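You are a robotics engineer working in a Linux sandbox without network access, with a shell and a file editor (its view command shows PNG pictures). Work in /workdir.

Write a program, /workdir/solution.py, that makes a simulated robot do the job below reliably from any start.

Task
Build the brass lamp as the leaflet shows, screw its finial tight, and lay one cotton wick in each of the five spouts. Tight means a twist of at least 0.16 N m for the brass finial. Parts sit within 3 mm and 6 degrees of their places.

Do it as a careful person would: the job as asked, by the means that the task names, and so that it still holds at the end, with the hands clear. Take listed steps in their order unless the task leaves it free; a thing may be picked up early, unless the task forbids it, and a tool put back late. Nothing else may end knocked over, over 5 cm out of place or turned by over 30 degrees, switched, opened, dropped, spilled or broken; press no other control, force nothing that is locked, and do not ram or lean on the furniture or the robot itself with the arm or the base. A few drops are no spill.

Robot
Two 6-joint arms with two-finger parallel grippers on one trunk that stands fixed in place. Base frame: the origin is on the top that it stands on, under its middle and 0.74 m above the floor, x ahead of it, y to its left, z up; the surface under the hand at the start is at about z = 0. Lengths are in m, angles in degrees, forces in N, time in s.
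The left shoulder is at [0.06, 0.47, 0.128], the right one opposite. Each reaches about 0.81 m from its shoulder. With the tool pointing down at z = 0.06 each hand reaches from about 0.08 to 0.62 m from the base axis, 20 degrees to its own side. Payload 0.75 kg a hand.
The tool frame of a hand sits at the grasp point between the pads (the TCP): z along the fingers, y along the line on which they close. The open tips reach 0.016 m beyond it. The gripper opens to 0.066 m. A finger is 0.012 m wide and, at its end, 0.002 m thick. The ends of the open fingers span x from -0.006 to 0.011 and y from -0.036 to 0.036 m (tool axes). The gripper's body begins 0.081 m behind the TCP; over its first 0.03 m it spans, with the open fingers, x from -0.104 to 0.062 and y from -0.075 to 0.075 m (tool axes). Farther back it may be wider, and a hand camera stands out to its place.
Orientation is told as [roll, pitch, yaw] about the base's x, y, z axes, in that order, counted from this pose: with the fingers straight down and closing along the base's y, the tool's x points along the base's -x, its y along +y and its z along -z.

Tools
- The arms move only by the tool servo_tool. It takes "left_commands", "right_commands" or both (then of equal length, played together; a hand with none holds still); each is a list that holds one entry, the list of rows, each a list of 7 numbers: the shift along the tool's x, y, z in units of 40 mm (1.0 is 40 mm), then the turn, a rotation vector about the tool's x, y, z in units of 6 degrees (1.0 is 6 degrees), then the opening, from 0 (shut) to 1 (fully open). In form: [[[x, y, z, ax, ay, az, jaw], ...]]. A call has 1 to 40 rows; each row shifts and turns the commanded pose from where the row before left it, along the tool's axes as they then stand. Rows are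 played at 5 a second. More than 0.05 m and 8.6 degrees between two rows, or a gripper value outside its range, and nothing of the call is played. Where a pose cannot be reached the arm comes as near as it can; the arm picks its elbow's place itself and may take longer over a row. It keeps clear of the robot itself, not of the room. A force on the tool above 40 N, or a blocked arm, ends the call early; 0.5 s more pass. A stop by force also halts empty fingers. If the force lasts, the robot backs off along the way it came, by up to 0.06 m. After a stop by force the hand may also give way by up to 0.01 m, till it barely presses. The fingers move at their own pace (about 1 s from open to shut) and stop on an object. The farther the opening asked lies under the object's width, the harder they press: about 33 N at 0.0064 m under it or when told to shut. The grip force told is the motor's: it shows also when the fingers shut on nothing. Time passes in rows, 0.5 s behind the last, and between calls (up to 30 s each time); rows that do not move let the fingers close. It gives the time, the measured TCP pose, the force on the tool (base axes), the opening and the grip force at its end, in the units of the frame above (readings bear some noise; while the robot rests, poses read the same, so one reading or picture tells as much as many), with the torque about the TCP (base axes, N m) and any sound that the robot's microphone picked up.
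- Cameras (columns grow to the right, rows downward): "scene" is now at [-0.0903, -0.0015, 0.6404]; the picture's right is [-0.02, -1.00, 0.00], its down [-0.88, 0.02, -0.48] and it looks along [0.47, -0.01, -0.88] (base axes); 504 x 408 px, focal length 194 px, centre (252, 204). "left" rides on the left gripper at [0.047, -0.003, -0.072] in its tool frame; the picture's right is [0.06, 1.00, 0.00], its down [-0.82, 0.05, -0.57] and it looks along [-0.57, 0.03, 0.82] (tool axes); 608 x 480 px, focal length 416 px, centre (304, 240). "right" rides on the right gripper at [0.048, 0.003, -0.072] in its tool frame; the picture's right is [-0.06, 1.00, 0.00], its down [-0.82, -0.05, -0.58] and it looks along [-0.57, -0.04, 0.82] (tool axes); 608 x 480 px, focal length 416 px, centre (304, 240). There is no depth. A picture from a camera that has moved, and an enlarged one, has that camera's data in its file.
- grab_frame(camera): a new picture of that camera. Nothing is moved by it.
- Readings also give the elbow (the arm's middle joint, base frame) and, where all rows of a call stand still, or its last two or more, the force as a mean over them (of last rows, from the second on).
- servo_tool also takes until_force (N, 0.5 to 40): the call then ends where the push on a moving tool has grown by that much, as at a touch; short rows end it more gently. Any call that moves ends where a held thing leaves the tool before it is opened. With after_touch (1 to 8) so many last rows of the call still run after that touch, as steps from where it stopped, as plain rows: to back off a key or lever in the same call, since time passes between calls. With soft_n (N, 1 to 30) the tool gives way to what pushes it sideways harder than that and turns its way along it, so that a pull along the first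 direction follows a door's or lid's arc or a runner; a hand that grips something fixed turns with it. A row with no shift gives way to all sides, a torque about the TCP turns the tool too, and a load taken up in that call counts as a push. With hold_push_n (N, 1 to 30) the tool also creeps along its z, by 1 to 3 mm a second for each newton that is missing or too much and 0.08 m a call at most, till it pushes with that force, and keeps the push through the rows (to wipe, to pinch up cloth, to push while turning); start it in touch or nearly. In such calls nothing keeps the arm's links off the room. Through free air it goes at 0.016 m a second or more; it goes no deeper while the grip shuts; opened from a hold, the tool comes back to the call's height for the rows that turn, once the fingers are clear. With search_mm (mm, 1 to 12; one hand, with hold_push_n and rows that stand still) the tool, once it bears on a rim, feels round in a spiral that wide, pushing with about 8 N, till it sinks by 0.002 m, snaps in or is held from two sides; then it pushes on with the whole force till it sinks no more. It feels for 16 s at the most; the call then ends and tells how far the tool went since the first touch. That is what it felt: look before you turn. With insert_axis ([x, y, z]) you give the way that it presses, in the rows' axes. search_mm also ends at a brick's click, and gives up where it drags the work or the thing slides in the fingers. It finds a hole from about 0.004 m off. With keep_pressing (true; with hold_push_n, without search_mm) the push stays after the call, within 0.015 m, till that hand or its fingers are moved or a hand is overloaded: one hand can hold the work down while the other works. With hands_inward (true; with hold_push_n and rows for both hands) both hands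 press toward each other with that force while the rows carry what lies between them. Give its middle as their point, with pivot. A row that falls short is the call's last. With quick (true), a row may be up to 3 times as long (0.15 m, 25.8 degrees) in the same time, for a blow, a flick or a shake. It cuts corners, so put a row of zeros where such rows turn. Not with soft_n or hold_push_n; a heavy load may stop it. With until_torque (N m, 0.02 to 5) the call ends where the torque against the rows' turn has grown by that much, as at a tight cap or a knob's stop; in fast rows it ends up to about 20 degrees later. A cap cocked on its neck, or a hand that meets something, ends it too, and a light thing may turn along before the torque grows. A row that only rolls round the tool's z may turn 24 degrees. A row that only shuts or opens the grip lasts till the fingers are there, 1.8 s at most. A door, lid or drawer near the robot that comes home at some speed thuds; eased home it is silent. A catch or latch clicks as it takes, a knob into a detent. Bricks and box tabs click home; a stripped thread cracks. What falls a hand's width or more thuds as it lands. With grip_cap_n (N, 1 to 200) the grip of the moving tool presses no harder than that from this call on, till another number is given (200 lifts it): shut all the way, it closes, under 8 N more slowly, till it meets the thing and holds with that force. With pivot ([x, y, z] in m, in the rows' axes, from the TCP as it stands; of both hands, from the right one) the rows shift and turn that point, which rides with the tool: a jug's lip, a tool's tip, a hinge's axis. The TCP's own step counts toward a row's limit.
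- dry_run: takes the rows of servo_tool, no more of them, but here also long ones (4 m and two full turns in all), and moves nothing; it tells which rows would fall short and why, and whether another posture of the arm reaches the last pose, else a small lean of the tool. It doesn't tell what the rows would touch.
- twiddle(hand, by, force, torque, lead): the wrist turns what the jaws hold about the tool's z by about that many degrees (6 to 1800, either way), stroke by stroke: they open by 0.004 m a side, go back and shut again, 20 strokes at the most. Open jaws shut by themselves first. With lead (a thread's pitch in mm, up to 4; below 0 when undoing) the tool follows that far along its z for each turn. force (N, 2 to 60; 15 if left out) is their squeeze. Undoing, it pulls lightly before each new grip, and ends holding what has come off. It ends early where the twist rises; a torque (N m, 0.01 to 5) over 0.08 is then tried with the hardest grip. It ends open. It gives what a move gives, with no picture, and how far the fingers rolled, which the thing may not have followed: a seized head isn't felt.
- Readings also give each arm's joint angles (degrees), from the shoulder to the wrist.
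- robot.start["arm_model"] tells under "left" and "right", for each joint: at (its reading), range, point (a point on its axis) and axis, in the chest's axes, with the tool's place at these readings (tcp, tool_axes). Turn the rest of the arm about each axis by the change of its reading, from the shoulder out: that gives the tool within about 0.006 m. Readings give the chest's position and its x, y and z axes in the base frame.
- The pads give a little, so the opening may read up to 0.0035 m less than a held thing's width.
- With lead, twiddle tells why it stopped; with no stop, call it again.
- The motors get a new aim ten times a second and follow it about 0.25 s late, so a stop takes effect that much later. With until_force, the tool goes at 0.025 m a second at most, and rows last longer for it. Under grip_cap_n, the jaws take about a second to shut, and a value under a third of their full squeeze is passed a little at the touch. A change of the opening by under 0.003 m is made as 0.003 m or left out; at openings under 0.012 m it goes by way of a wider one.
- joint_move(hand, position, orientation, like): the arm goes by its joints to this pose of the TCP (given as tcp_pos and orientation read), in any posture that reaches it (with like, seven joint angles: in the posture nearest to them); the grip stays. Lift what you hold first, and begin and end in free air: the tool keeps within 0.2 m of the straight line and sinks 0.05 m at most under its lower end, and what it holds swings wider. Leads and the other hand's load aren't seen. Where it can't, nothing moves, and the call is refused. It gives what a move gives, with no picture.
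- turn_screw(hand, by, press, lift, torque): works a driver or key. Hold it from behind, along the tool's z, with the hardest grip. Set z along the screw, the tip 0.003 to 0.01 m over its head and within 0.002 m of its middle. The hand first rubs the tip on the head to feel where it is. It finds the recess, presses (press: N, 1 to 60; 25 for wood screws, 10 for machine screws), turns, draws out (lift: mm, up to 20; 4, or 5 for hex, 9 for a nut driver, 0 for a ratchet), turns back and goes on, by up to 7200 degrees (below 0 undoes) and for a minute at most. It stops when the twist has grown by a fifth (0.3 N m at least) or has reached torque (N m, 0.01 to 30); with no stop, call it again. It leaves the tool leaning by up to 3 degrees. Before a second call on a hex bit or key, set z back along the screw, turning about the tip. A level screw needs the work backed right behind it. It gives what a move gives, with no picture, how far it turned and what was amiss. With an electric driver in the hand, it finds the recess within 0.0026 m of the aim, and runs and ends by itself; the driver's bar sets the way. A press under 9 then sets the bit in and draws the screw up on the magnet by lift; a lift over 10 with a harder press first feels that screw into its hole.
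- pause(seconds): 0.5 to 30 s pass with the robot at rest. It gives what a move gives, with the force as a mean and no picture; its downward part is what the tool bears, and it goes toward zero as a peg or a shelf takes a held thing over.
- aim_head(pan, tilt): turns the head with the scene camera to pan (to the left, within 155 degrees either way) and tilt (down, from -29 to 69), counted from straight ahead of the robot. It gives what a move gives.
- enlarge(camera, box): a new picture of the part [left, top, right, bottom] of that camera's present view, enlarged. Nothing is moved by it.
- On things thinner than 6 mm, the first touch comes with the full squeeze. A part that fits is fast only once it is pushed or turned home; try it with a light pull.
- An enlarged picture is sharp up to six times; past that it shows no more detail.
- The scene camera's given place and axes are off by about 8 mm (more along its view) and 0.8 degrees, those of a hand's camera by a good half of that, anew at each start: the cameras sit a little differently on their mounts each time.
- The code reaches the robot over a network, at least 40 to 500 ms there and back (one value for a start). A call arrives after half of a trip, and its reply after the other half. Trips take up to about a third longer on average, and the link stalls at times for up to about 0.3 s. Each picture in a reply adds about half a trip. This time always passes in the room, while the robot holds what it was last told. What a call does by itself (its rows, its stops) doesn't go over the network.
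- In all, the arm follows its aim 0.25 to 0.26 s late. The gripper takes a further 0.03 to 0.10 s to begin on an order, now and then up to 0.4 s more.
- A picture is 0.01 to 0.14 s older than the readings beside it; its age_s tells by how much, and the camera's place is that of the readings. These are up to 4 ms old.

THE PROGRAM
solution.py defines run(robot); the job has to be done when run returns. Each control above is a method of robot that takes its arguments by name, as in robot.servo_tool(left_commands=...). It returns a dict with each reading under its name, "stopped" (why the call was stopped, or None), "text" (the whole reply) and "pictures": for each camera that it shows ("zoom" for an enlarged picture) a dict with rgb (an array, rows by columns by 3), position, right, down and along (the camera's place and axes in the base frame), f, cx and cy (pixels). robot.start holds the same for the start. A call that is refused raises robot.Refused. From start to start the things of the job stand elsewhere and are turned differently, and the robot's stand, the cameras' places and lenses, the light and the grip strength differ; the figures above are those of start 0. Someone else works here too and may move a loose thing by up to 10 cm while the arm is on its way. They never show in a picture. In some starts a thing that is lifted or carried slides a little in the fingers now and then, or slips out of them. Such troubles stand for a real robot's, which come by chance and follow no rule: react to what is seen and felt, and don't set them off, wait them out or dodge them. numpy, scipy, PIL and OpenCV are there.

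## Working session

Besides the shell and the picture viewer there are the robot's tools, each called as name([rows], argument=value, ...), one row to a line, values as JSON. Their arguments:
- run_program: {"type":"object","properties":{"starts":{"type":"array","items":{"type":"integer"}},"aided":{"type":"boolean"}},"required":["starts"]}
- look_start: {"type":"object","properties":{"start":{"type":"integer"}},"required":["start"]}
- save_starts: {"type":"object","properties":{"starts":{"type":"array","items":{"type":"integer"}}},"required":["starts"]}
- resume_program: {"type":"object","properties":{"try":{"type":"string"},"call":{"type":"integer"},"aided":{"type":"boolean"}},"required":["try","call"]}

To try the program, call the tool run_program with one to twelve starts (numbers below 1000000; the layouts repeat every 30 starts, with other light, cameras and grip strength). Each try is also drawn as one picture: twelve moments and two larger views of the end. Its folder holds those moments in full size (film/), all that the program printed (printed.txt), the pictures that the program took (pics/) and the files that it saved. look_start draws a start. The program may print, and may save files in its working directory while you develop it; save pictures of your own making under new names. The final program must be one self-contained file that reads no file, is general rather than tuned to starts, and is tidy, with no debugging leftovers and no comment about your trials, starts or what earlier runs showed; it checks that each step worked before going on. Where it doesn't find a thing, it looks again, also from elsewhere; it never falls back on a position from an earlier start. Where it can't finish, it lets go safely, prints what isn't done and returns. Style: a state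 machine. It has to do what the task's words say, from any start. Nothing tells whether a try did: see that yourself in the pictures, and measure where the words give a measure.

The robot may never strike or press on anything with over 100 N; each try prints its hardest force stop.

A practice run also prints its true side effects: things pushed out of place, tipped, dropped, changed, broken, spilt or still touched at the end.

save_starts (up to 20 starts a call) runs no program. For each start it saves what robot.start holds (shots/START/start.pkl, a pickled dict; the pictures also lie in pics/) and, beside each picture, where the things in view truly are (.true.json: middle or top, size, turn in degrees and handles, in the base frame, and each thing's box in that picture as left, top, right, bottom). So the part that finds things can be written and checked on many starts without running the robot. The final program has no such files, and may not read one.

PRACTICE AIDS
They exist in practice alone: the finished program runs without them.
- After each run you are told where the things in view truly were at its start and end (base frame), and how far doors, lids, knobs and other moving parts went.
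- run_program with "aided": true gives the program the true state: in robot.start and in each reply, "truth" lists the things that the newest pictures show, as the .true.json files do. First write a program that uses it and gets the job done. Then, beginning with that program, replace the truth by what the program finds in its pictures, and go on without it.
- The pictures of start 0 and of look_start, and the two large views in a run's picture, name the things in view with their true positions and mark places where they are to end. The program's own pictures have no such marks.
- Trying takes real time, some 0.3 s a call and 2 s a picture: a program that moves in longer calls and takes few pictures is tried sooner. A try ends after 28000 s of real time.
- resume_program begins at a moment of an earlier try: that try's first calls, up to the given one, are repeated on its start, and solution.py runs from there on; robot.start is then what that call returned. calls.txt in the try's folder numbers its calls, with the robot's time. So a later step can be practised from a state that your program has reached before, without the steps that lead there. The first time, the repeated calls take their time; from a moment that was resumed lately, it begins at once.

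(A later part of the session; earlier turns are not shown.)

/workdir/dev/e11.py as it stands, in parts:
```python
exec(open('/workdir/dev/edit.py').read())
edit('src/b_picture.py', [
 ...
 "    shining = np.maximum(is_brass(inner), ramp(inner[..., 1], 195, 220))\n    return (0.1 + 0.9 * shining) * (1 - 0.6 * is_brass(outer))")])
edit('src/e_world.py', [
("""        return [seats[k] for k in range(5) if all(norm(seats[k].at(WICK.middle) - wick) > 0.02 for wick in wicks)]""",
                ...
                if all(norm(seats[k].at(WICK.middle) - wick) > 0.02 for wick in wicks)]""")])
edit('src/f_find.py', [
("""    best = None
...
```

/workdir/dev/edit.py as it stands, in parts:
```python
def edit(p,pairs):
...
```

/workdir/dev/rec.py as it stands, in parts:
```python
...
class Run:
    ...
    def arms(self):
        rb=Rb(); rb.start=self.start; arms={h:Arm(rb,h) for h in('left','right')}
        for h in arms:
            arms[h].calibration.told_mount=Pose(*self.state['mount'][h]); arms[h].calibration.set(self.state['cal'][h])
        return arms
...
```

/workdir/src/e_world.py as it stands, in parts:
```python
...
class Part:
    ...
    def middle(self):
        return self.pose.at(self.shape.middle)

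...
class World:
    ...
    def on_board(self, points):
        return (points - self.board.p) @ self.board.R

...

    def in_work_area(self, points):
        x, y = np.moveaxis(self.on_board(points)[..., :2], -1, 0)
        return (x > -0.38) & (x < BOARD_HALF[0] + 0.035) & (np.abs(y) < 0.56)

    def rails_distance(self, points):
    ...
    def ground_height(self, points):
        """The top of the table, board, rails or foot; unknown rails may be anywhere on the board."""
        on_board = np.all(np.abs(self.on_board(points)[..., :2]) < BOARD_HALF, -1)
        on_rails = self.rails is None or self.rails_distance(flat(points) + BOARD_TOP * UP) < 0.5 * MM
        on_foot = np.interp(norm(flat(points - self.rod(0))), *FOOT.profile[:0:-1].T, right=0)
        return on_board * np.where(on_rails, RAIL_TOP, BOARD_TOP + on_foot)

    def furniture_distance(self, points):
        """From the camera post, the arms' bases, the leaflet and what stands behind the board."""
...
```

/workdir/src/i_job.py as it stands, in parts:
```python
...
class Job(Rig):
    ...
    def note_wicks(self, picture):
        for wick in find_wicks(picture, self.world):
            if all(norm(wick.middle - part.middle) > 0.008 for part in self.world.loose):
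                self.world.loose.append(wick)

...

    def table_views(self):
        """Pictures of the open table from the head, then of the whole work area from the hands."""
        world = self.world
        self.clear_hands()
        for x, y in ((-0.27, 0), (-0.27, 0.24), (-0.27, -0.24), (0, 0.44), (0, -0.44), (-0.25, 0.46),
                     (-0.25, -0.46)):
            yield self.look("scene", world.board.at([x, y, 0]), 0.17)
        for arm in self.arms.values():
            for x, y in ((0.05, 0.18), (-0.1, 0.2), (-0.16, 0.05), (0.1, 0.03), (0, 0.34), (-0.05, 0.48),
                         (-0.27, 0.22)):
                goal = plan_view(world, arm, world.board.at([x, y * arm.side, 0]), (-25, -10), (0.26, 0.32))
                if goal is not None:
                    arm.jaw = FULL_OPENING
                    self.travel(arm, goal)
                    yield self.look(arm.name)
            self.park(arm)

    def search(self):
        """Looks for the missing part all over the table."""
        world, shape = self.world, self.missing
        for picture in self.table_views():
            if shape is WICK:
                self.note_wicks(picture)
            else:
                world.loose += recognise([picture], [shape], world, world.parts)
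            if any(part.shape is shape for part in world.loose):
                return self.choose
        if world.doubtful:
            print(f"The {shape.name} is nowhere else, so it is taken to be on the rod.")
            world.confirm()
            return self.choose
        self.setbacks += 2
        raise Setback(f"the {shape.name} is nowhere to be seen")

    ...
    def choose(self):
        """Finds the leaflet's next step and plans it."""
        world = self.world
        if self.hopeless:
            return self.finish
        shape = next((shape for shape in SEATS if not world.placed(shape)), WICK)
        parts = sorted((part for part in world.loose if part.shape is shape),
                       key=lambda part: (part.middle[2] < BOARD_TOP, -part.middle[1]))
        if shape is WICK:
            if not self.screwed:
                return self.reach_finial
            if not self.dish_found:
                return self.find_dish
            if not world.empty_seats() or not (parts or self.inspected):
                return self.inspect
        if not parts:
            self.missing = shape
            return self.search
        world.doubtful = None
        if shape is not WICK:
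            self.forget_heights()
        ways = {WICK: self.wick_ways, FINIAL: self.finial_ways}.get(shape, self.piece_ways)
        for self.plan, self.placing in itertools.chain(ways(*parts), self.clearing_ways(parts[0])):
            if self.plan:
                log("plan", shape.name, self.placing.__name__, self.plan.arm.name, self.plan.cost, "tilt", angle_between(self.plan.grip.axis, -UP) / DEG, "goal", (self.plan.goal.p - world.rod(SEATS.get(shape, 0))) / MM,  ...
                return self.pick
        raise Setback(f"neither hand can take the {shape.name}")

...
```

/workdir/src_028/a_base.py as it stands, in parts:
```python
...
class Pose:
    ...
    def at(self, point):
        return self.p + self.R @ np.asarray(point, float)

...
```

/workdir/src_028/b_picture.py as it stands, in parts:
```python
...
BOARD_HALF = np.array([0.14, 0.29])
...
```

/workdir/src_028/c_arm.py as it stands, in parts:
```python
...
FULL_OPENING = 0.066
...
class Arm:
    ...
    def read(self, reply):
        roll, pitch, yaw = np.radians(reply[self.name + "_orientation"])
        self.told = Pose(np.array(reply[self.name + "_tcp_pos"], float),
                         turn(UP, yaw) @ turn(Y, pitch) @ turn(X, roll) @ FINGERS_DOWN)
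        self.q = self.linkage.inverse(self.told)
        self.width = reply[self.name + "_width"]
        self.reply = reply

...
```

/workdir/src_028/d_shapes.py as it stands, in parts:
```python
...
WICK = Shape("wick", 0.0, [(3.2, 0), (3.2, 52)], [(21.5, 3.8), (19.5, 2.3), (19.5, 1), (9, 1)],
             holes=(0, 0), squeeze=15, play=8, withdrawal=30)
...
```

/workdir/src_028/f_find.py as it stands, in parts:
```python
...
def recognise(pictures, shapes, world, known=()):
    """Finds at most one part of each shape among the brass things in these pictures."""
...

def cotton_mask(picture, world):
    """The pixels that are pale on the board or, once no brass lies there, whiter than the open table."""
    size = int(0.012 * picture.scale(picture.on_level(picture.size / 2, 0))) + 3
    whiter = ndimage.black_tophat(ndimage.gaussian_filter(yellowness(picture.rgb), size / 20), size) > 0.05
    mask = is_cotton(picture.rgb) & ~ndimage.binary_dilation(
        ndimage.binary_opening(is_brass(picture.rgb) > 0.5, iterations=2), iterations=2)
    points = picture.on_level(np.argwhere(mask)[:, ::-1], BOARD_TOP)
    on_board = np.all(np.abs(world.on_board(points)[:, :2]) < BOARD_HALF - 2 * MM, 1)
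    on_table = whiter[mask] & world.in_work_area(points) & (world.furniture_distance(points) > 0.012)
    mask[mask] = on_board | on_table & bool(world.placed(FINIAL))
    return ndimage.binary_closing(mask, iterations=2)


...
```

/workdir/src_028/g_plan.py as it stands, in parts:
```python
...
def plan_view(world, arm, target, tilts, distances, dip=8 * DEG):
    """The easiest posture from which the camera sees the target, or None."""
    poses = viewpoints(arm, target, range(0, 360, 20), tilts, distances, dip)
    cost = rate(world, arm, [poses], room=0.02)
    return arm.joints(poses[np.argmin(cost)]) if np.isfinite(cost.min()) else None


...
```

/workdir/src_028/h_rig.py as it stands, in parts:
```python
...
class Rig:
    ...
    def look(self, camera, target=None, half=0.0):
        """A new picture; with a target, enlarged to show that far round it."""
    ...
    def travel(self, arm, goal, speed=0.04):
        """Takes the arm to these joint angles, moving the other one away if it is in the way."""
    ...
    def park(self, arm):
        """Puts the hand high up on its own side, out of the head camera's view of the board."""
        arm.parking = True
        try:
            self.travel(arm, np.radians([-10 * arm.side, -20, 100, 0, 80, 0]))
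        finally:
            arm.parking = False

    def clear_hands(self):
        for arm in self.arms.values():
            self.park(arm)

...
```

```bash
cd /workdir; sed -n 470,881p src/i_job.py | grep -v "# dev"; cat dev/t83.py
```

```text
            if doubt < 0.75 * MM:
                break
            self.take_watch(arm, later, direction * (np.trace(self.offset.covariance) < 1.9 * doubt ** 2))
            self.sight_load(arm, watcher)
        if self.offset.worst()[1] > 2.5 * MM:
            raise Setback(f"the {arm.held.shape.name} and the rod aren't seen well enough")
        if in_the_way(watcher, watcher.q, later):
            self.park(watcher)
        self.hover(arm, ROD_TOP + self.HOVER)

    def wiggle(self, arm):
        """Presses the caught part down lightly and tugs it to one side after another; tells if it gave."""
        caught = arm.load_height
        sides = self.random.uniform(0, 2 * math.pi) + 0.8 * math.pi * np.repeat(np.arange(5), 2)
        tugs = np.vstack([2.5 * MM * heading(sides), np.zeros(3)])
        arm.follow(arm.joints(self.over_rod(arm, caught - 4.5 * MM, tugs)), still=1, touching=True)
        if caught > ROD_TOP - 4 * MM:
            self.check_load(arm)
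        return arm.load_height < caught - 2 * MM

    def lift_to(self, arm, height):
        arm.glide(arm.pose.shifted(max(height - arm.load_height, MM) * UP), 0.005, touching=True)
        self.check_grip(arm)

    # -------- the pieces on the rod

    def feel_down(self, arm, lowest):
        """Lowers the piece step by step, and tells whether it has got far enough to be let go."""
        catches = 0
        while arm.load_height > lowest + 4 * MM:
            depth = self.DEPTHS[self.DEPTHS > ROD_TOP - arm.load_height + 3 * MM][0]
            height = max(lowest, ROD_TOP - depth)
            arm.glide(self.over_rod(arm, height), 0.003 if depth < 0.05 else 0.006, still=1, touching=True)
            self.check_grip(arm)
            if arm.load_height < max(height + 3 * MM, lowest + 4 * MM) or self.wiggle(arm):
                continue
            catches, at_tip = catches + 1, arm.load_height > ROD_TOP - 4 * MM
            if catches == 3:
                return arm.load_height < ROD_TOP - THREAD_LENGTH - 4 * MM
            if at_tip:
                self.offset.age()
                self.sight_load(arm, self.other(arm))
            height = arm.load_height + self.HOVER
            self.lift_to(arm, height)
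            if at_tip:
                self.hover(arm, height)
        return True

    def thread(self):
        """Lowers the held piece over the rod to its seat."""
        plan, world, arm = self.plan, self.world, self.plan.arm
        shape, low = arm.held.shape, plan.goal @ plan.grip
        way = [low.shifted(rise * UP) for rise in np.arange(0, ROD_TOP - plan.goal.p[2], 0.025)]
        self.present(arm)
        for _ in range(3):
            self.line_up(arm, way + [backed_off(low)])
            if self.feel_down(arm, plan.goal.p[2] - min(arm.bias[2], 0)):
                break
            self.lift_to(arm, ROD_TOP + 0.012)
            self.check_load(arm)
        else:
            raise Setback(f"the {shape.name} doesn't go down the rod")
        axes = swing(arm.load_pose.axis, UP) @ arm.load_pose.R
        world.doubtful = Part(shape, Pose(world.rod(SEATS[shape]), axes))
        self.let_go(arm)
        self.forget_heights()
        return self.choose if self.confirm_seated(arm) else self.check_rod

    def confirm_seated(self, arm):
        """Counts the doubtful part as built in if this hand's camera sees it on its seat."""
        world, part = self.world, self.world.doubtful
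        pose = part.pose.shifted(arm.bias)
        picture = self.look(arm.name, part.middle, max(part.shape.radius, part.shape.height / 2) + 0.02)
        prior = spread(np.array([1.5, 1.5, 3]) * MM, 1 * DEG)
        fit = fit_part(part.shape.stacked_outline, picture, pose, prior, 4 * MM, self.hand_screen(arm))
        if fit.support < 0.36 or fit.count < 20 or norm(fit.pose.p - pose.p) > 6 * MM:
            return False
        world.confirm()
        self.note_progress()
        return True

    def check_rod(self):
        """Looks from the side at whether the doubtful part sits on the rod."""
        world = self.world
        for arm in sorted(self.arms.values(), key=lambda arm: arm is self.plan.arm):
            goal = plan_view(world, arm, world.doubtful.middle, (15, 25, 35), (0.18, 0.23))
            if goal is not None:
                self.park(self.other(arm))
                arm.jaw = FULL_OPENING
                self.travel(arm, goal)
                if self.confirm_seated(arm):
                    break
        return self.survey

    # -------- the finial

    def about_rod(self, arm, tool, angles):
        centre = Pose(self.world.rod(0) + arm.bias, np.eye(3))
        return centre @ Pose.upright(np.zeros(3), angles) @ centre.inverse() @ tool

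    @staticmethod
    def swung(arm, tool):
        """How far the hand is turned about the vertical from that tool pose."""
        return wrap(math.atan2(*arm.pose.R[1::-1, 1]) - math.atan2(*tool.R[1::-1, 1]))

    def swing_round(self, arm, tool, end, step=None, **options):
        """Swings the hand about the rod, till it is that angle from the given tool pose."""
        start = self.swung(arm, tool)
        count = math.ceil(abs(end - start) / (step or self.stroke.step) + 1)
        pace = np.minimum(np.minimum(np.arange(count) + 0.5, count - np.arange(count) - 0.5), 1)
        angles = start + (end - start) * np.cumsum(pace) / pace.sum()
        arm.follow(arm.joints(self.about_rod(arm, tool, angles)), quick=True, **options)

    def take_thread(self, arm):
        """Presses the finial on the rod, turns it on and tells whether it then resists a light pull."""
        arm.glide(self.over_rod(arm, THREAD_START - 2 * MM), 0.003, still=1, touching=True)
        for _ in range(3):
            if not self.wiggle(arm):
                break
        pressed = self.over_rod(arm, arm.load_height - 2.5 * MM)
        self.swing_round(arm, pressed, -self.stroke.half, touching=True)
        seated = arm.pose
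        arm.glide(seated.shifted(5 * MM * UP), 0.002, still=1, touching=True)
        self.check_grip(arm)
        if arm.pose.p[2] < seated.p[2] + 2 * MM:
            arm.bias = arm.bias + (arm.load_height - THREAD_START + PITCH / 2) * UP
            arm.glide(seated, 0.003, touching=True)
            return True
        self.lift_to(arm, ROD_TOP + 0.012)
        self.swing_round(arm, pressed.shifted((arm.pose.p - pressed.p) * UP), 0, still=1)
        self.check_load(arm)
        return False

    def start_finial(self):
        """Sets the finial on the rod's tip and turns it till the thread holds it."""
        world, arm, half = self.world, self.plan.arm, self.stroke.half
        sweep = self.about_rod(arm, self.plan.goal @ self.plan.grip, np.linspace(-half, half, 9))
        self.present(arm)
        for _ in range(4):
            self.line_up(arm, [sweep[k] for k in range(9)])
            if self.take_thread(arm):
                break
        else:
            raise Setback("the finial doesn't take the thread")
        world.built.append(Part(FINIAL, Pose.upright(world.rod(THREAD_START))))
        arm.held, self.turned = None, half
        arm.set_jaw(2 * FINIAL.radius + FINIAL.play, 2)
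        self.note_progress()
        return self.screw

    def reach_finial(self):
        """Brings an open hand round the finial that sits on the rod."""
        world, finial = self.world, self.world.placed(FINIAL)
        for self.stroke in plan_strokes(world, self.arms.values(), [finial]):
            arm = self.stroke.arm
            self.park(self.other(arm))
            arm.jaw, self.twists = FULL_OPENING, []
            self.travel(arm, arm.joints(self.stroke.tool(finial.pose.p + arm.bias)), 0.02)
            self.sight_finial(arm)
            arm.set_jaw(2 * FINIAL.radius + FINIAL.play)
            return self.screw
        raise Setback("neither hand can turn the finial")

    def sight_finial(self, arm):
        """Follows the lamp, which may creep while the finial is turned, by this hand's view of it."""
        world, finial = self.world, self.world.placed(FINIAL)
        picture = self.look(arm.name, finial.middle + arm.bias, 0.04)
        pose = finial.pose.shifted(arm.bias)
        fit = fit_part(FINIAL.stacked_outline, picture, pose, spread(np.array([2, 2, 0.7]) * MM, 0.3 * DEG),
                       4 * MM, self.hand_screen(arm))
        if fit.support > 0.35:
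            world.move_lamp(world.foot.pose.p + 0.6 * (fit.pose.p - pose.p))

    def twist_has_risen(self):
        """Whether the last short strokes met clearly more twist than the free ones before them."""
        excess = np.array(self.twists[:1:-1]) - np.median(self.twists[:3])
        return np.sum(excess * np.cumprod(excess > 0.05)) > 0.25

    def screw(self):
        """One stroke: the open fingers swing back, shut on the finial and turn it on.

        Near the seat the strokes are short and alike, so that a rise in their twist stands out.
        """
        world, stroke = self.world, self.stroke
        arm, finial = stroke.arm, world.placed(FINIAL)
        near = self.turned > self.FREE_TURN - self.SHORT_STROKE
        half = min(stroke.half, (self.SHORT_STROKE if near else self.FREE_TURN - self.turned) / 2)
        self.sight_finial(arm)
        tool = stroke.tool(finial.pose.p + arm.bias)
        self.swing_round(arm, tool, half, still=1)
        arm.set_jaw(0.0)
        if abs(arm.width - 2 * FINIAL.radius) > 4 * MM:
            raise Setback("the finial isn't between the fingers")
        try:
            self.swing_round(arm, tool, -half, 10 * DEG if near else None, touching=True)
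        finally:
            self.turned += half - self.swung(arm, tool)
        if near:
            self.twists.append(arm.reply[arm.name + "_moment"][2])
            self.tight = self.twist_has_risen()
        height = THREAD_START - PITCH * self.turned / (2 * math.pi)
        finial.pose = Pose.upright(world.rod(max(height, SEATS[FINIAL])))
        self.screwed = self.tight or self.turned > self.FULL_TURN
        arm.set_jaw(FULL_OPENING if self.screwed else 2 * FINIAL.radius + FINIAL.play, 2)
        if not self.screwed:
            return self.screw
        self.draw_back(arm, 0.06)
        self.note_progress()
        return self.choose

    # -------- the wicks

    def find_dish(self):
        """Finds from the head where the lamp stands now and how the dish is turned on it."""
        world, dish = self.world, self.world.placed(DISH)
        self.clear_hands()
        self.forget_heights()
        self.find_foot(self.look("scene", world.foot.middle, 0.12))
        picture = self.look("scene", dish.middle + 0.015 * UP, 0.085)
        prior = spread(np.array([3, 3, 2]) * MM, np.array([0.7, 0.7, 5]) * DEG)
        fits = [fit_part(DISH.outline, picture, dish.pose @ Pose.upright(np.zeros(3), yaw * DEG), prior,
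                         4 * MM, self.finial_screen()) for yaw in range(-36, 36, 6)]
        fit = max(fits, key=lambda fit: fit.support)
        if fit.support < 0.35:
            raise Setback("the dish isn't seen well enough")
        dish.pose = Pose(dish.pose.p, swing(fit.pose.axis, UP) @ fit.pose.R)
        self.dish_found = True
        return self.choose

    def finial_screen(self):
        return moved_balls(self.world.placed(FINIAL).pose, FINIAL.balls())

    def fit_dish(self, arm, picture, shift, yaw):
        """The dish in a hand's picture, within about that shift and yaw; notes if it was nudged round."""
        pose = self.world.placed(DISH).pose.shifted(arm.bias)
        prior = spread(shift * np.array([1, 1, 0.6]), np.array([0.4 * DEG, 0.4 * DEG, yaw]))
        screen = np.vstack([self.hand_screen(arm), self.finial_screen()])
        fits = [fit_part(DISH.bowl_outline, picture, pose @ Pose.upright(np.zeros(3), start * DEG), prior,
                         2 * shift, screen) for start in range(-8, 9, 2)]
        fit = max(fits, key=lambda fit: fit.support - 0.3 * abs(fit.pose.minus(pose)[5]))
        if fit.support > 0.45 and abs(fit.pose.minus(pose)[5]) > 2 * DEG:
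            self.world.turn_dish(fit.pose.minus(pose)[5])
        return fit

    def sight_dish(self, arm, picture, point):
        """Corrects the planned seat, and where this arm finds a point of the dish, by its view of the rim."""
        dish = self.world.placed(DISH)
        seat, point = dish.pose.inverse() @ self.plan.goal, dish.pose.inverse().at(point)
        fit = self.fit_dish(arm, picture, 1.5 * MM, 1 * DEG)
        self.plan.goal = dish.pose @ seat
        shift = fit.pose.at(point) - dish.pose.at(point) - arm.bias
        if fit.support > 0.4 and fit.count > 12 and norm(shift) < 6 * MM:
            arm.bias = arm.bias + shift

    def sight_wick(self, arm):
        """Sees where the spout is, and how the wick above it sits in the fingers."""
        picture = self.look(arm.name)
        self.sight_dish(arm, picture, self.plan.goal.at(WICK.middle))
        fit = fit_held_wick(picture, arm.load_pose, self.finial_screen())
        if fit.count >= 14 and fit.support > 0.45 + norm(fit.pose.p - arm.load_pose.p) / 0.015:
            arm.held.pose = arm.pose.inverse() @ fit.pose

    def lay_wick(self):
        """Lines the held wick up with its spout and lets it go just above it.

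        A wick that is only being set right moves by its measured miss, so that errors of sight cancel.
        """
        plan, world, arm = self.plan, self.world, self.plan.arm
        self.carry(arm, (plan.goal @ plan.grip).shifted(0.04 * UP + arm.bias))
        if norm(plan.start.at(WICK.middle) - plan.goal.at(WICK.middle)) > 12 * MM:
            self.sight_wick(arm)
        tool = plan.goal.shifted(arm.bias) @ arm.held.pose.inverse()
        if (arm.settle(tool.shifted(8 * MM * UP), 2 * MM, tries=5) > 5 * MM
                or arm.settle(tool, np.array([0.9, 0.9, 1.2]) * MM) > 4 * MM):
            raise Setback("the wick doesn't get into its spout")
        self.check_grip(arm)
        world.built.append(Part(WICK, plan.goal))
        self.inspected = False
        self.let_go(arm)
        self.note_progress()
        return self.choose

    def view_wicks(self):
        """The wicks in the dish as a hand sees them from above, trying the other hand if some are missing."""
        world, dish = self.world, self.world.placed(DISH)
        views = [(arm, plan_view(world, arm, dish.middle, (-40, -35, -30), (0.25, 0.27), 0.0))
                 for arm in self.arms.values()]
        best = None
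        for arm, goal in sorted((view for view in views if view[1] is not None),
                                key=lambda view: posture_cost(*view)):
            self.park(self.other(arm))
            arm.jaw = FULL_OPENING
            self.travel(arm, goal)
            picture = self.look(arm.name, dish.middle + arm.bias, 0.085)
            fit = self.fit_dish(arm, picture, 4 * MM, 3 * DEG)
            if fit.support > 0.4:
                shift = flat(fit.pose.p - dish.pose.p - arm.bias)
                if norm(shift) > 2.5 * MM:
                    world.move_lamp(world.foot.pose.p + shift)
                best = max(list(wicks_in_dish(picture, fit.pose)), best or [], key=len)
                if len(best) >= 5:
                    break
        if best is None:
            raise Setback("the dish isn't seen from above")
        return [Part(WICK, dish.pose @ pose) for pose in best]

    def inspect(self):
        """Checks that each wick lies in its spout; those that don't count as loose again."""
        world = self.world
        self.inspections += 1
        wicks, seats = self.view_wicks(), world.placed(DISH).pose @ WICK_SEATS
        world.built = [part for part in world.built if part.shape is not WICK]
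        world.loose = [part for part in world.loose if not part.in_dish]
        for wick in wicks:
            seat = seats[np.argmin(norm(seats.at(WICK.middle) - wick.middle))]
            fits = (norm(wick.middle - seat.at(WICK.middle)) < 2.25 * MM
                    and angle_between(wick.pose.axis, seat.axis) < 4.5 * DEG)
            (world.built if fits else world.loose).append(wick)
        self.inspected = True
        if not world.empty_seats() or self.inspections >= self.INSPECTIONS:
            return self.finish
        return self.choose if len(wicks) >= 5 else self.survey

    # -------- setbacks

    def recover(self):
        """Gets the hands empty and clear, and starts again from a new look."""
        world = self.world
        self.dish_found = self.inspected = False
        for arm in self.arms.values():
            arm.read(self.robot.pause(seconds=0.5))
            if arm.held and arm.width < 1.5 * MM:
                self.note_loss(arm)
            arm.regain_track()
            if not arm.held and arm.jaw == 0:
                arm.set_jaw(min(arm.width + 0.014, FULL_OPENING), 2)
            if world and not arm.held and world.gaps(arm_balls(arm, arm.q, arm.width)).min() < 0.015:
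                self.draw_back(arm, 0.04)
        if any(arm.held for arm in self.arms.values()):
            return self.put_back if self.setbacks < self.PATIENCE + 2 else self.lower_load
        if self.hopeless:
            return self.finish
        if not world:
            return self.orient
        world.loose = [part for part in world.loose if not part.in_dish]
        return self.check_rod if world.doubtful else self.survey

    def on_rod_line(self, arm):
        return norm(flat(arm.load_pose.p - self.world.rod(0))) < 0.015

    def note_loss(self, arm):
        """The held part has slipped out; over the rod it may have slid down it."""
        shape = arm.held.shape
        if self.on_rod_line(arm) and shape is not WICK:
            axes = swing(arm.load_pose.axis, UP) @ arm.load_pose.R
            height = THREAD_START if shape is FINIAL else SEATS[shape]
            self.world.doubtful = Part(shape, Pose(self.world.rod(height), axes))
        arm.held = None

    def put_back(self):
        """Takes the held part off the rod and back to where it came from."""
        plan, world, arm = self.plan, self.world, self.plan.arm
        if self.on_rod_line(arm) and arm.load_height < ROD_TOP + 0.015:
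            arm.glide(arm.pose.shifted((ROD_TOP + 0.02 - arm.load_height) * UP), 0.006, touching=True)
        arm.shunned.append(arm.joints(plan.goal @ plan.grip))
        tool = plan.part.pose @ plan.grip
        if norm(arm.pose.p - tool.p) > 0.05:
            self.travel(arm, arm.joints(tool.shifted(0.04 * UP)), 0.03)
        surface = (tool @ arm.held.pose).apply(arm.held.shape.rings().reshape(-1, 3))
        arm.glide(tool.shifted(max(-world.ground_distance(surface).min(), 0) * UP), 0.005, touching=True)
        self.let_go(arm)
        return self.recover

    def lower_load(self):
        """As a last resort, lowers the held part till something is about to touch, and lets it go."""
        arm = self.plan.arm
        path = arm.joints(arm.pose.shifted(-np.outer(np.arange(0.003, 0.4, 0.003), UP)))
        path = path[np.cumprod(arm.linkage.allows(path)) > 0]
        if len(path):
            gaps = self.world.gaps(arm_balls(arm, path, arm.width, arm.held)).min((0, 2))
            path = path[np.cumprod(gaps > -arm.held.shape.radius / 4) > 0]
        if len(path):
            arm.follow(arm.timed(path, 0.008), touching=True)
        self.let_go(arm)
        return self.recover


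def run(robot):
    job = Job(robot)
    job.run(job.orient)
exec(open('/workdir/dev/rec.py').read().split("if __name__")[0])
ims=[]
for d in sorted(glob.glob('/workdir/runs/%s_*'%sys.argv[1])):
    r=Run(os.path.basename(d)); c=[c for c in r.files if r.record[c-1][0]=='grab_frame' and r.record[c-1][1]['camera']=='scene'][1]
    k=[x for x in r.snaps if x[1]=='calibrate_arms'][0]; j=thaw(pickle.loads(zlib.decompress(k[2])),Rb(),{}); W=j.world
    data=r.data(c); lens=Picture(data); lens.pose=j.head; out=[]; cover=data['rgb'].copy()
    for x, y in ((-0.27, 0), (-0.27, 0.24), (-0.27, -0.24), (0, 0.44), (0, -0.44), (-0.25, 0.46),(-0.25, -0.46)):
        target=W.board.at([x,y,0]); reach = lens.size * np.clip(0.17 * lens.scale(target) / lens.size[1], 1 / 12, 0.5)
        middle = np.clip(lens.project(target), reach, lens.size - reach); b=np.rint([*(middle - reach), *(middle + reach)]).astype(int)
        z=504/(b[2]-b[0]); dd=dict(data); dd['rgb']=cv2.resize(data['rgb'][b[1]:b[3],b[0]:b[2]],None,fx=z,fy=z,interpolation=cv2.INTER_CUBIC)
        dd['f']=data['f']*z; dd['cx']=(data['cx']-b[0])*z; dd['cy']=(data['cy']-b[1])*z; p=Picture(dd); p.pose=j.head
        cv2.rectangle(cover,tuple(b[:2].tolist()),tuple(b[2:].tolist()),(0,255,255),1)
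        for s in SEATS:
            for f in recognise([p],[s],W,W.parts): out.append((s.name,W.on_board(f.middle).round(2).tolist(),round(f.score,2)))
        W.built.append(Part(FINIAL,Pose.upright(W.rod(0.23))))
        for f in find_wicks(p,W):
            if all(norm(f.middle-o.middle)>0.008 for o in W.loose): out.append(('wick',W.on_board(f.middle).round(2).tolist()))
        W.built.pop()
    area=W.board.apply(np.array([[-0.38,-0.56,0],[-0.38,0.56,0],[0.175,0.56,0],[0.175,-0.56,0]]))
    cv2.polylines(cover,[np.int32(lens.project(area))],True,(255,0,255),1); ims.append(cover)
    print(d[-2:],out,flush=True)
mont(ims,'/workdir/pics/%s.png'%sys.argv[2],4,0.8,['']*len(ims))
```

```bash
cd /workdir; cat > /tmp/e_c.py <<'EOF'
exec(open('/workdir/dev/edit.py').read())
edit('src/e_world.py', [
('''    def in_work_area(self, points):
        x, y = np.moveaxis(self.on_board(points)[..., :2], -1, 0)
        return (x > -0.38) & (x < BOARD_HALF[0] + 0.035) & (np.abs(y) < 0.56)
''','''    def in_work_area(self, points, front=0.38, side=0.56):
        """Which points lie before the leaflet, and no farther than that from the board's middle."""
        x, y = np.moveaxis(self.on_board(points)[..., :2], -1, 0)
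        return (x > -front) & (x < BOARD_HALF[0] + 0.035) & (np.abs(y) < side)
''')])
edit('src/f_find.py', [
('''    on_table = whiter[mask] & world.in_work_area(points) & (world.furniture_distance(points) > 0.012)
''','''    near = world.in_work_area(points, 0.3, BOARD_HALF[1] + 0.1)
    on_table = whiter[mask] & near & (world.furniture_distance(points) > 0.012)
''')] if 'def cotton_mask' in open('src/f_find.py').read() else [])
edit('src/i_job.py', [
(('    def table_views(self):','        if world.doubtful:\n            print(f"The {shape.name} is nowhere else'),
'''    def sweep_table(self):
        """Looks from the head for a missing brass part that has rolled off the board."""
        world = self.world
        self.clear_hands()
        for x, y in ((-0.27, 0), (-0.27, 0.24), (-0.27, -0.24), (0, 0.44), (0, -0.44), (-0.25, 0.46),
                     (-0.25, -0.46)):
            picture = self.look("scene", world.board.at([x, y, 0]), 0.17)
            for part in recognise([picture], [self.missing], world, world.parts):
                if world.ground_height(part.middle) == 0:
                    world.loose.append(part)
                    return self.choose
        return self.search

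    def search(self):
        """Looks for the missing part with the hands' cameras, all over the work area."""
        world, shape = self.world, self.missing
        for arm in self.arms.values():
            for x, y in ((0.05, 0.18), (-0.1, 0.2), (-0.16, 0.05), (0.1, 0.03), (0, 0.34), (-0.27, 0.22),
                         (-0.05, 0.48)):
                goal = plan_view(world, arm, world.board.at([x, y * arm.side, 0]), (-25, -10), (0.26, 0.32))
                if goal is None:
                    continue
                arm.jaw = FULL_OPENING
                self.travel(arm, goal)
                picture = self.look(arm.name)
                if shape is WICK:
                    self.note_wicks(picture)
                else:
                    world.loose += recognise([picture], [shape], world, world.parts)
                if any(part.shape is shape for part in world.loose):
                    return self.choose
            self.park(arm)
'''),
('''            self.missing = shape
            return self.search
''','''            self.missing = shape
            return self.search if shape is WICK else self.sweep_table
''')])
EOF
cat dev/edit.py; python /tmp/e_c.py; diff -r src_028 src | head -90; cat dev/mock.py | head -60; cat dev/build.py
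```

```text
def edit(p,pairs):
    p='/workdir/'+p; s=open(p).read()
    for old,new in pairs:
        if isinstance(old,tuple):
            i=s.index(old[0]); j=s.index(old[1],i) if old[1] else len(s); s=s[:i]+new+s[j:]
        else:
            assert s.count(old)==1,(p,old,s.count(old)); s=s.replace(old,new)
    open(p,'w').write(s)
diff -r src_028/e_world.py src/e_world.py
125a126,132
>     def turn_dish(self, angle):
>         """Notes a turn of the dish about the rod, and so of the wicks in it."""
>         motion = Pose.upright(self.rod(0), angle) @ Pose(-self.rod(0), np.eye(3))
>         for part in self.parts:
>             if part.shape is DISH or part.in_dish:
>                 part.pose = motion @ part.pose
> 
140c147,148
<     def in_work_area(self, points):
---
>     def in_work_area(self, points, front=0.38, side=0.56):
>         """Which points lie before the leaflet, and no farther than that from the board's middle."""
142c150
<         return (x > -0.3) & (x < BOARD_HALF[0] + 0.035) & (np.abs(y) < BOARD_HALF[1] + 0.1)
---
>         return (x > -front) & (x < BOARD_HALF[0] + 0.035) & (np.abs(y) < side)
diff -r src_028/f_find.py src/f_find.py
142c142,143
<     on_table = whiter[mask] & world.in_work_area(points) & (world.furniture_distance(points) > 0.012)
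---
>     near = world.in_work_area(points, 0.3, BOARD_HALF[1] + 0.1)
>     on_table = whiter[mask] & near & (world.furniture_distance(points) > 0.012)
diff -r src_028/i_job.py src/i_job.py
26c26
<     PATIENCE, INSPECTIONS, TIME_LIMIT = 7, 5, 2700
---
>     PATIENCE, INSPECTIONS, TIME_LIMIT = 7, 8, 2700
144a145,157
>     def sweep_table(self):
>         """Looks from the head for a missing brass part that has rolled off the board."""
>         world = self.world
>         self.clear_hands()
>         for x, y in ((-0.27, 0), (-0.27, 0.24), (-0.27, -0.24), (0, 0.44), (0, -0.44), (-0.25, 0.46),
>                      (-0.25, -0.46)):
>             picture = self.look("scene", world.board.at([x, y, 0]), 0.17)
>             for part in recognise([picture], [self.missing], world, world.parts):
>                 if world.ground_height(part.middle) == 0:
>                     world.loose.append(part)
>                     return self.choose
>         return self.search
> 
149c162,163
<             for x, y in ((0.05, 0.18), (-0.1, 0.2), (-0.16, 0.05), (0.1, 0.03), (0, 0.34)):
---
>             for x, y in ((0.05, 0.18), (-0.1, 0.2), (-0.16, 0.05), (0.1, 0.03), (0, 0.34), (-0.27, 0.22),
>                          (-0.05, 0.48)):
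189c203
<             return self.search
---
>             return self.search if shape is WICK else self.sweep_table
230c244,247
<         """A wick that lies amiss goes to the nearest spout; else the spouts are filled from the left."""
---
>         """A wick that lies amiss goes to the nearest spout; else the spouts are filled from the left.
> 
>         One that has come out amiss again is aimed a little past its place.
>         """
235c252,254
<                 yield plan_wick(world, arms, wick, seat), self.lay_wick
---
>                 short = (seat.at(WICK.middle) - wick.middle) @ seat.axis * (self.inspections > 1)
>                 aim = seat.shifted(np.clip(0.4 * short, -1.5 * MM, 1.5 * MM) * flat(seat.axis))
>                 yield plan_wick(world, arms, wick, aim), self.lay_wick
707c726
<         """The dish in a hand's picture, thought to be that near its expected place and turn."""
---
>         """The dish in a hand's picture, within about that shift and yaw; notes if it was nudged round."""
711c730,732
<         fit = fit_part(DISH.bowl_outline, picture, pose, prior, 2 * shift, screen)
---
>         fits = [fit_part(DISH.bowl_outline, picture, pose @ Pose.upright(np.zeros(3), start * DEG), prior,
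>                          2 * shift, screen) for start in range(-8, 9, 2)]
>         fit = max(fits, key=lambda fit: fit.support - 0.3 * abs(fit.pose.minus(pose)[5]))
713a735,736
>         if fit.support > 0.45 and abs(fit.pose.minus(pose)[5]) > 2 * DEG:
>             self.world.turn_dish(fit.pose.minus(pose)[5])
717c740,742
<         """Corrects where this arm finds a point of the dish by its camera's view of the rim."""
---
>         """Corrects the planned seat, and where this arm finds a point of the dish, by its view of the rim."""
>         dish = self.world.placed(DISH)
>         seat, point = dish.pose.inverse() @ self.plan.goal, dish.pose.inverse().at(point)
719c744,745
<         shift = (fit.pose @ self.world.placed(DISH).pose.inverse()).at(point) - point - arm.bias
---
>         self.plan.goal = dish.pose @ seat
>         shift = fit.pose.at(point) - dish.pose.at(point) - arm.bias
723,726c749,750
"""Offline stand-in for the robot: exact kinematics, crude pictures, simple gripping. mock.py [fault=..] N ..."""
exec(open('/workdir/dev/t14.py').read().split("if __name__")[0])
BOX=lambda lo,hi: np.array([[x,y,z] for x in(lo[0],hi[0]) for y in(lo[1],hi[1]) for z in(lo[2],hi[2])])
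class Mock:
    class Refused(Exception): pass
    def __init__(s,n,faults=()):
        s.start=start(n).start; s.W=true_world(n); s.time=0; s.faults=faults; s.rng=np.random.default_rng(n); s.tight=False
        s.arms={h:Arm(s,h) for h in('left','right')}; s.lens={c:Picture(d) for c,d in s.start['pictures'].items()}
        for a in s.arms.values(): a.cmd=a.linkage.forward(a.command); a.w=0.066; a.part=None; a.rel=None
        s.depth=None; s.picks=0; s.moment=0; s.sounds=[]
        for sh in SEATS:
            if not any(p.shape is sh for p in s.W.loose):
                spots,_=free_spots(s.W,Part(sh,Pose(np.zeros(3),np.eye(3))),None); s.W.loose.append(Part(sh,Pose.upright(spots[-1]))); print('  (mock put',sh.name,')')
    def parts(s): return s.W.loose+s.W.built+[a.part for a in s.arms.values() if a.part]
    def reply(s,stopped=None):
        r=dict(stopped=stopped,text='',time=s.time,pictures={})
        for h,a in s.arms.items():
            T=a.linkage.forward(a.q); R=T.R@FINGERS_DOWN
            r[h+'_tcp_pos']=T.p.round(4).tolist(); r[h+'_orientation']=np.degrees([math.atan2(R[2,1],R[2,2]),-math.asin(R[2,0]),math.atan2(R[1,0],R[0,0])]).round(1).tolist()
            r[h+'_width']=a.w; r[h+'_grip_force']=25. if a.part else 0.; r[h+'_contact_force']=[0,0,0]; r[h+'_moment']=[0,0,s.moment if a.part else 0]
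        return r
    def go(s,a):
        c=a.linkage.inverse(a.cmd.shifted(getattr(a,'noise',0))); c=c if np.isfinite(c).all() else a.linkage.inverse(a.cmd); assert np.isfinite(c).all(),'out of reach'
        lo,hi=a.band(c); a.q=np.clip(a.q,c+lo,c+hi); W=s.W
        if not a.part: return
        T=a.linkage.forward(a.q); p=a.part; new=T@a.rel; sh=p.shape; off=norm(flat(new.p-W.rod(0))); floor=None; stop=None
        if sh is FINIAL and (s.depth is not None or off<1.5*MM and new.p[2]<THREAD_START):
            d=rotation_vector(new.R@p.pose.R.T)[2]; s.depth=(s.depth or 0)-d/2/math.pi*PITCH; s.moment=0.05
            if s.depth>THREAD_START-SEATS[FINIAL]: s.depth=THREAD_START-SEATS[FINIAL]; s.tight=True; s.moment=0.2
            floor=THREAD_START-max(s.depth,0)
            if s.depth<=0.03*MM and new.p[2]>THREAD_START or s.depth<0: s.depth=None; floor=max(THREAD_START,new.p[2])
            a.q=a.linkage.inverse(T.shifted((floor-new.p[2])*UP))
        elif sh is not WICK and 1.2*MM<off<sh.profile[0,0] and p.pose.p[2]>ROD_TOP-1*MM>new.p[2]-1*MM:
            a.q=a.linkage.inverse(T.shifted((ROD_TOP-new.p[2])*UP))
        p.pose=a.linkage.forward(a.q)@a.rel
        return stop
    def release(s,a):
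        p,W=a.part,s.W; a.part=None; off=norm(flat(p.pose.p-W.rod(0))); up=lambda z:Pose(W.rod(z),swing(p.pose.axis,UP*np.sign(p.pose.axis[2]))@p.pose.R)
        if p.shape is FINIAL and s.depth is not None: p.pose=up(THREAD_START-s.depth); W.built.append(p)
        elif p.shape is WICK and W.placed(DISH) and norm(flat(p.middle-W.rod(0)))<0.07:
            sl='slide' in s.faults and s.rng.random()<.4; print('  (mock wick slides)') if sl else 0; p.pose=p.pose.shifted(-0.7*MM*UP-(4*MM*p.pose.axis if sl else 0)); W.built.append(p); seats=W.placed(DISH).pose@WICK_SEATS; k=np.argmin(norm(seats.at(WICK.middle)-p.middle)); print('  (mock wick miss',(p.middle-seats[k].at(WICK.middle))/MM,')')
        elif p.shape is not WICK and abs(p.pose.axis[2])>0.9 and norm(flat(p.middle-W.rod(0)))<3*MM and p.middle[2]-p.shape.height/2<ROD_TOP:
            p.pose=Pose(W.rod(SEATS[p.shape]),p.pose.R if p.pose.axis[2]>0 else p.pose.R@turn(X,math.pi)); p.pose=up(SEATS[p.shape]); W.built.append(p)
        else:
            if norm(flat(p.middle-W.rod(0)))<0.09: p.pose=p.pose.shifted(flat(free_spots(W,p,None)[0][0]-p.middle))
            tilt=angle_between(p.pose.axis,UP); rests=np.concatenate([p.shape.rests,math.pi-p.shape.rests]) if p.shape.reversible else p.shape.rests
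            t=rests[np.argmin(abs(rests-tilt))]; ax=math.cos(t)*UP+math.sin(t)*unit(flat(p.pose.axis)+1e-9); R=swing(p.pose.axis,ax)@p.pose.R
            p.pose=W.rested(p.shape,Pose(p.middle-R@p.shape.middle,R)); W.loose.append(p)
    def jaw(s,a,w):
        if a.part:
            if w>a.w: s.release(a); a.w=w
            return
        T=a.linkage.forward(a.q)
        if w<a.w:
            ys=np.arange(-a.w/2,a.w/2,0.25*MM)
            for p in s.W.loose+[b for b in s.W.built if b.shape in(FINIAL,WICK)]:
                ins=np.array([p.shape.distance(p.pose.inverse().apply(T.apply(np.array([3.1*MM,0,z*MM])+np.outer(ys,Y))))<=0 for z in(15,13,11,9,7)]).any(0)
                if ins.sum()>3 and np.ptp(ys[ins])>w:
                    a.w=np.ptp(ys[ins])-0.3*MM; a.part=p; (s.W.loose if p in s.W.loose else s.W.built).remove(p)
                    p.pose=p.pose.shifted(-(ys[ins].max()+ys[ins].min())/2*flat(T.R[:,1])); a.rel=T.inverse()@p.pose; s.picks+=1; s.rows=0; return
"""build.py [final] [extra.py ...] [RUN@CALL[@state]]"""
import glob,sys,pickle,base64
s=''.join(open(f).read() for f in sorted(glob.glob('/workdir/src/*.py')))
if 'final' in sys.argv:
    s=''.join(l for l in s.splitlines(True) if not l.rstrip().endswith('# dev'))
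else:
    s+=open('/workdir/dev/hooks.py').read()
    for extra in sys.argv[1:]:
        if '@' in extra:
            tag,call,*state=extra.split('@'); d=glob.glob(f'/workdir/runs/{tag}*')[0]
            snaps=pickle.load(open(d+'/rec.pkl','rb'))['snaps']
            c,label,data=[x for x in snaps if x[0]==int(call)][-1]
            label=state[0] if state else label
            s+=f'\nRESUME = {(c,label,base64.b64encode(data).decode())!r}\n'; print('resume',d,c,label)
        else: s+='\n'+open(extra).read()
compile(s,'solution.py','exec'); open('/workdir/solution.py','w').write(s); print(len(s.splitlines()),'lines')
```

```bash
cd /workdir; nproc; python dev/build.py; (for a in "slide 3" "slide 13" "drop3 7" "drop8 22"; do (OMP_NUM_THREADS=1 timeout 500 python dev/mock.py $a > "/tmp/mock_${a// /_}.txt" 2>&1 &) ; done); grep -n "dev" src/i_job.py | sed -n '/dish/p' | cut -c1-260; grep -h "dish seen\|  dish " runs/028_*/printed.txt | head -5; sed -n 60,140p dev/mock.py | cut -c1-220
```

```text
2
2968 lines
714:        log("dish from the head", np.array([f.support for f in fits]), fit.pose.minus(dish.pose)[:3] / MM, fit.pose.minus(dish.pose)[3:] / DEG)  # dev
715:        keep(picture=picture, shape=DISH.name, pose=dish.pose, fit=fit.pose, kind="headdish")  # dev
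733:        log("dish", fit.support, fit.count, fit.pose.minus(pose)[:3] / MM, fit.pose.minus(pose)[3:] / DEG, arm.bias / MM)  # dev
734:        keep(picture=picture, shape=DISH.name, pose=pose, fit=fit.pose, screen=screen, kind="dish", wick=arm.held and arm.load_pose)  # dev
                    p.pose=p.pose.shifted(-(ys[ins].max()+ys[ins].min())/2*flat(T.R[:,1])); a.rel=T.inverse()@p.pose; s.picks+=1; s.rows=0; return
        a.w=w
    def servo_tool(s,left_commands=None,right_commands=None,quick=False,**o):
        a=s.arms['left' if left_commands else 'right']; rows=np.array((left_commands or right_commands)[0]); s.time+=0.7
        noise=s.rng.normal(size=3)*0.6*MM
        assert 1<=len(rows)<=40 and np.isfinite(rows).all()
        for r in rows:
            assert norm(r[:3])*0.04<0.05*(3 if quick else 1) and norm(r[3:6])*6<8.6*(3 if quick else 1) and 0<=r[6]<=1
            a.cmd=a.cmd@Pose(r[:3]*0.04,rotation(r[3:6]*6*DEG)); a.noise=noise; stop=s.go(a); s.jaw(a,r[6]*0.066); s.time+=0.2
            if a.part:
                s.rows+=1
                if ('drop%d'%s.picks) in s.faults and s.rows==14: s.release(a); a.w=0; print('  (mock drop)'); return s.reply('the held thing left the tool')
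            T=a.linkage.forward(a.q); gap=s.W.gaps(moved_balls(T,hand_balls(a.w))).min(-1)
            if gap.min()<-2.5*MM: print('  (mock touch',a.name,gap/MM,')')
            if stop and 'until_torque' in o: a.cmd=T; return s.reply(stop)
        return s.reply()
    def joint_move(s,hand,position,orientation,like):
        a=s.arms[hand]; r,p,y=np.radians(orientation); a.cmd=Pose(np.array(position),turn(UP,y)@turn(Y,p)@turn(X,r)@FINGERS_DOWN); s.go(a); s.time+=1.5; return s.reply()
    def pause(s,seconds): s.time+=seconds; return s.reply()
    def aim_head(s,pan,tilt): return s.reply()
    def grab_frame(s,camera): return s.enlarge(camera,None)
    def enlarge(s,camera,box):
        L=s.lens[camera]; a=s.arms.get(camera); pose=a.linkage.forward(a.q)@a.calibration.told_mount if a else L.told
        b=box or [0,0,*L.size]; k=L.size[0]/(b[2]-b[0]); size=(L.size[0],int(round((b[3]-b[1])*k))); c=(L.centre+0.5-b[:2])*k
        d=dict(rgb=np.zeros((size[1]*2,size[0]*2,3),np.uint8),position=pose.p,right=pose.R[:,0],down=pose.R[:,1],along=pose.R[:,2],f=L.f*k*2,cx=c[0]*2,cy=c[1]*2)
        pic=Picture(d); im=np.zeros_like(d['rgb']); im[:]=(215,205,175); W=s.W
        def fill(pts,col):
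            if pic.local(pts)[:,2].min()>0.004: cv2.fillConvexPoly(im,cv2.convexHull(np.int32(np.clip(pic.project(pts),-2e4,2e4)*8)),col,shift=3)
        for x in np.arange(-0.14,0.139,0.04):
            for y in np.arange(-0.29,0.289,0.058): fill(W.board.apply(BOX((max(x-1e-3,-.1392),max(y-1e-3,-.2892),0.001),(min(x+.04,.1392),min(y+.058,.2892),0.011))),(125,62,50))
        for x in(-1,1): fill(W.board.apply(W.rails+x*RAIL_OFFSET*X+BOX((-.003,-.09,.012),(.003,.09,.02))),(70,40,30))
        items=[]; T=W.foot.pose
        for p in [W.foot]+s.parts():
            for i,l in enumerate(p.shape.lumps()):
                g=(1-0.12*(i%2))*{SLEEVE:.62,FINIAL:.7}.get(p.shape,1); pts=p.pose.apply(l); items.append((pts,(150,148,138) if p.shape is WICK else (200*g,160*g,60*g),-0.04 if p.shape is WICK and p in W.built else -0.04
            if p.shape is DISH and p in W.built and unit(pose.p-p.middle)[2]>0.8:
                A=heading(np.arange(48)*math.pi/24); items.append((p.pose.apply(0.0542*A+0.025*UP),(110,85,30),-0.0125)); items.append((p.pose.apply(0.05*A+0.013*UP),(200,160,60),-0.026))
            if p.shape is not WICK and p is not W.foot:
                for z,r,sg in((0,p.shape.holes[0],-1),(p.shape.floor,p.shape.holes[1],1)):
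                    if r and sg*(p.pose.inverse().at(pose.p)[2]-z)>0: items.append((p.pose.apply(r*heading(np.arange(16)*math.pi/8)+z*UP),(40,30,12),-0.02 if p not in W.built else 0))
        top=max([0.044]+[p.pose.p[2]+p.shape.floor for p in W.built if p.shape is not WICK])
        for z in np.arange(top,ROD_TOP-1e-4,0.002):
            if not any(p.shape is not WICK and p.shape.distance(p.pose.inverse().at(W.rod(z+0.001)))<=0 for p in s.parts()):
                r=THREAD_RADIUS if z>ROD_TOP-THREAD_LENGTH else ROD_RADIUS; ring=r*heading(np.arange(16)*math.pi/8)
                items.append((np.vstack([ring+W.rod(z),ring+W.rod(min(z+.002,ROD_TOP))]),(130,100,35),-0.03))
        for b in s.arms.values():
            for side in(-1,1):
                f=np.vstack([FINGER,FINGER[[0,4]]*[1,0,1]+[0,.012,0]]); items.append((b.linkage.forward(b.q).apply((f+[0,b.w/2,0])*[1,side,1]),(25,25,28),-0.008))
        for it in sorted(items,key=lambda it:-norm(it[0].mean(0)-pose.p)-(it[2] if len(it)>2 else 0)): fill(it[0],it[1])
        d.update(rgb=cv2.resize(im,size,interpolation=cv2.INTER_AREA),f=L.f*k,cx=c[0],cy=c[1]); s.last=d['rgb']; s.time+=0.2
        if os.environ.get('PICS'): cv2.imwrite('/tmp/mock/%03d.png'%CLOCK[0].calls,d['rgb'][...,::-1])
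        return dict(stopped=None,text='',pictures={'zoom' if box else camera:d})
if __name__=='__main__':
    os.makedirs('/tmp/mock',exist_ok=True); os.chdir('/tmp/mock')
    for extra in [a for a in sys.argv[1:] if a.endswith('.py')]: exec(open('/workdir/'+extra).read())
    for n in [int(a) for a in sys.argv[1:] if a.isdigit()]:
        m=Mock(n,sys.argv[1:]); t0=time.time(); KEPT.clear(); SNAPS.clear(); run(m)
        print('RESULT',n,'built',len(m.W.built),'tight',m.tight,'loose',[p.shape.name for p in m.W.loose],'time %.0f cpu %.0f calls %d'%(m.time,time.time()-t0,CLOCK[0].calls),flush=True)
```

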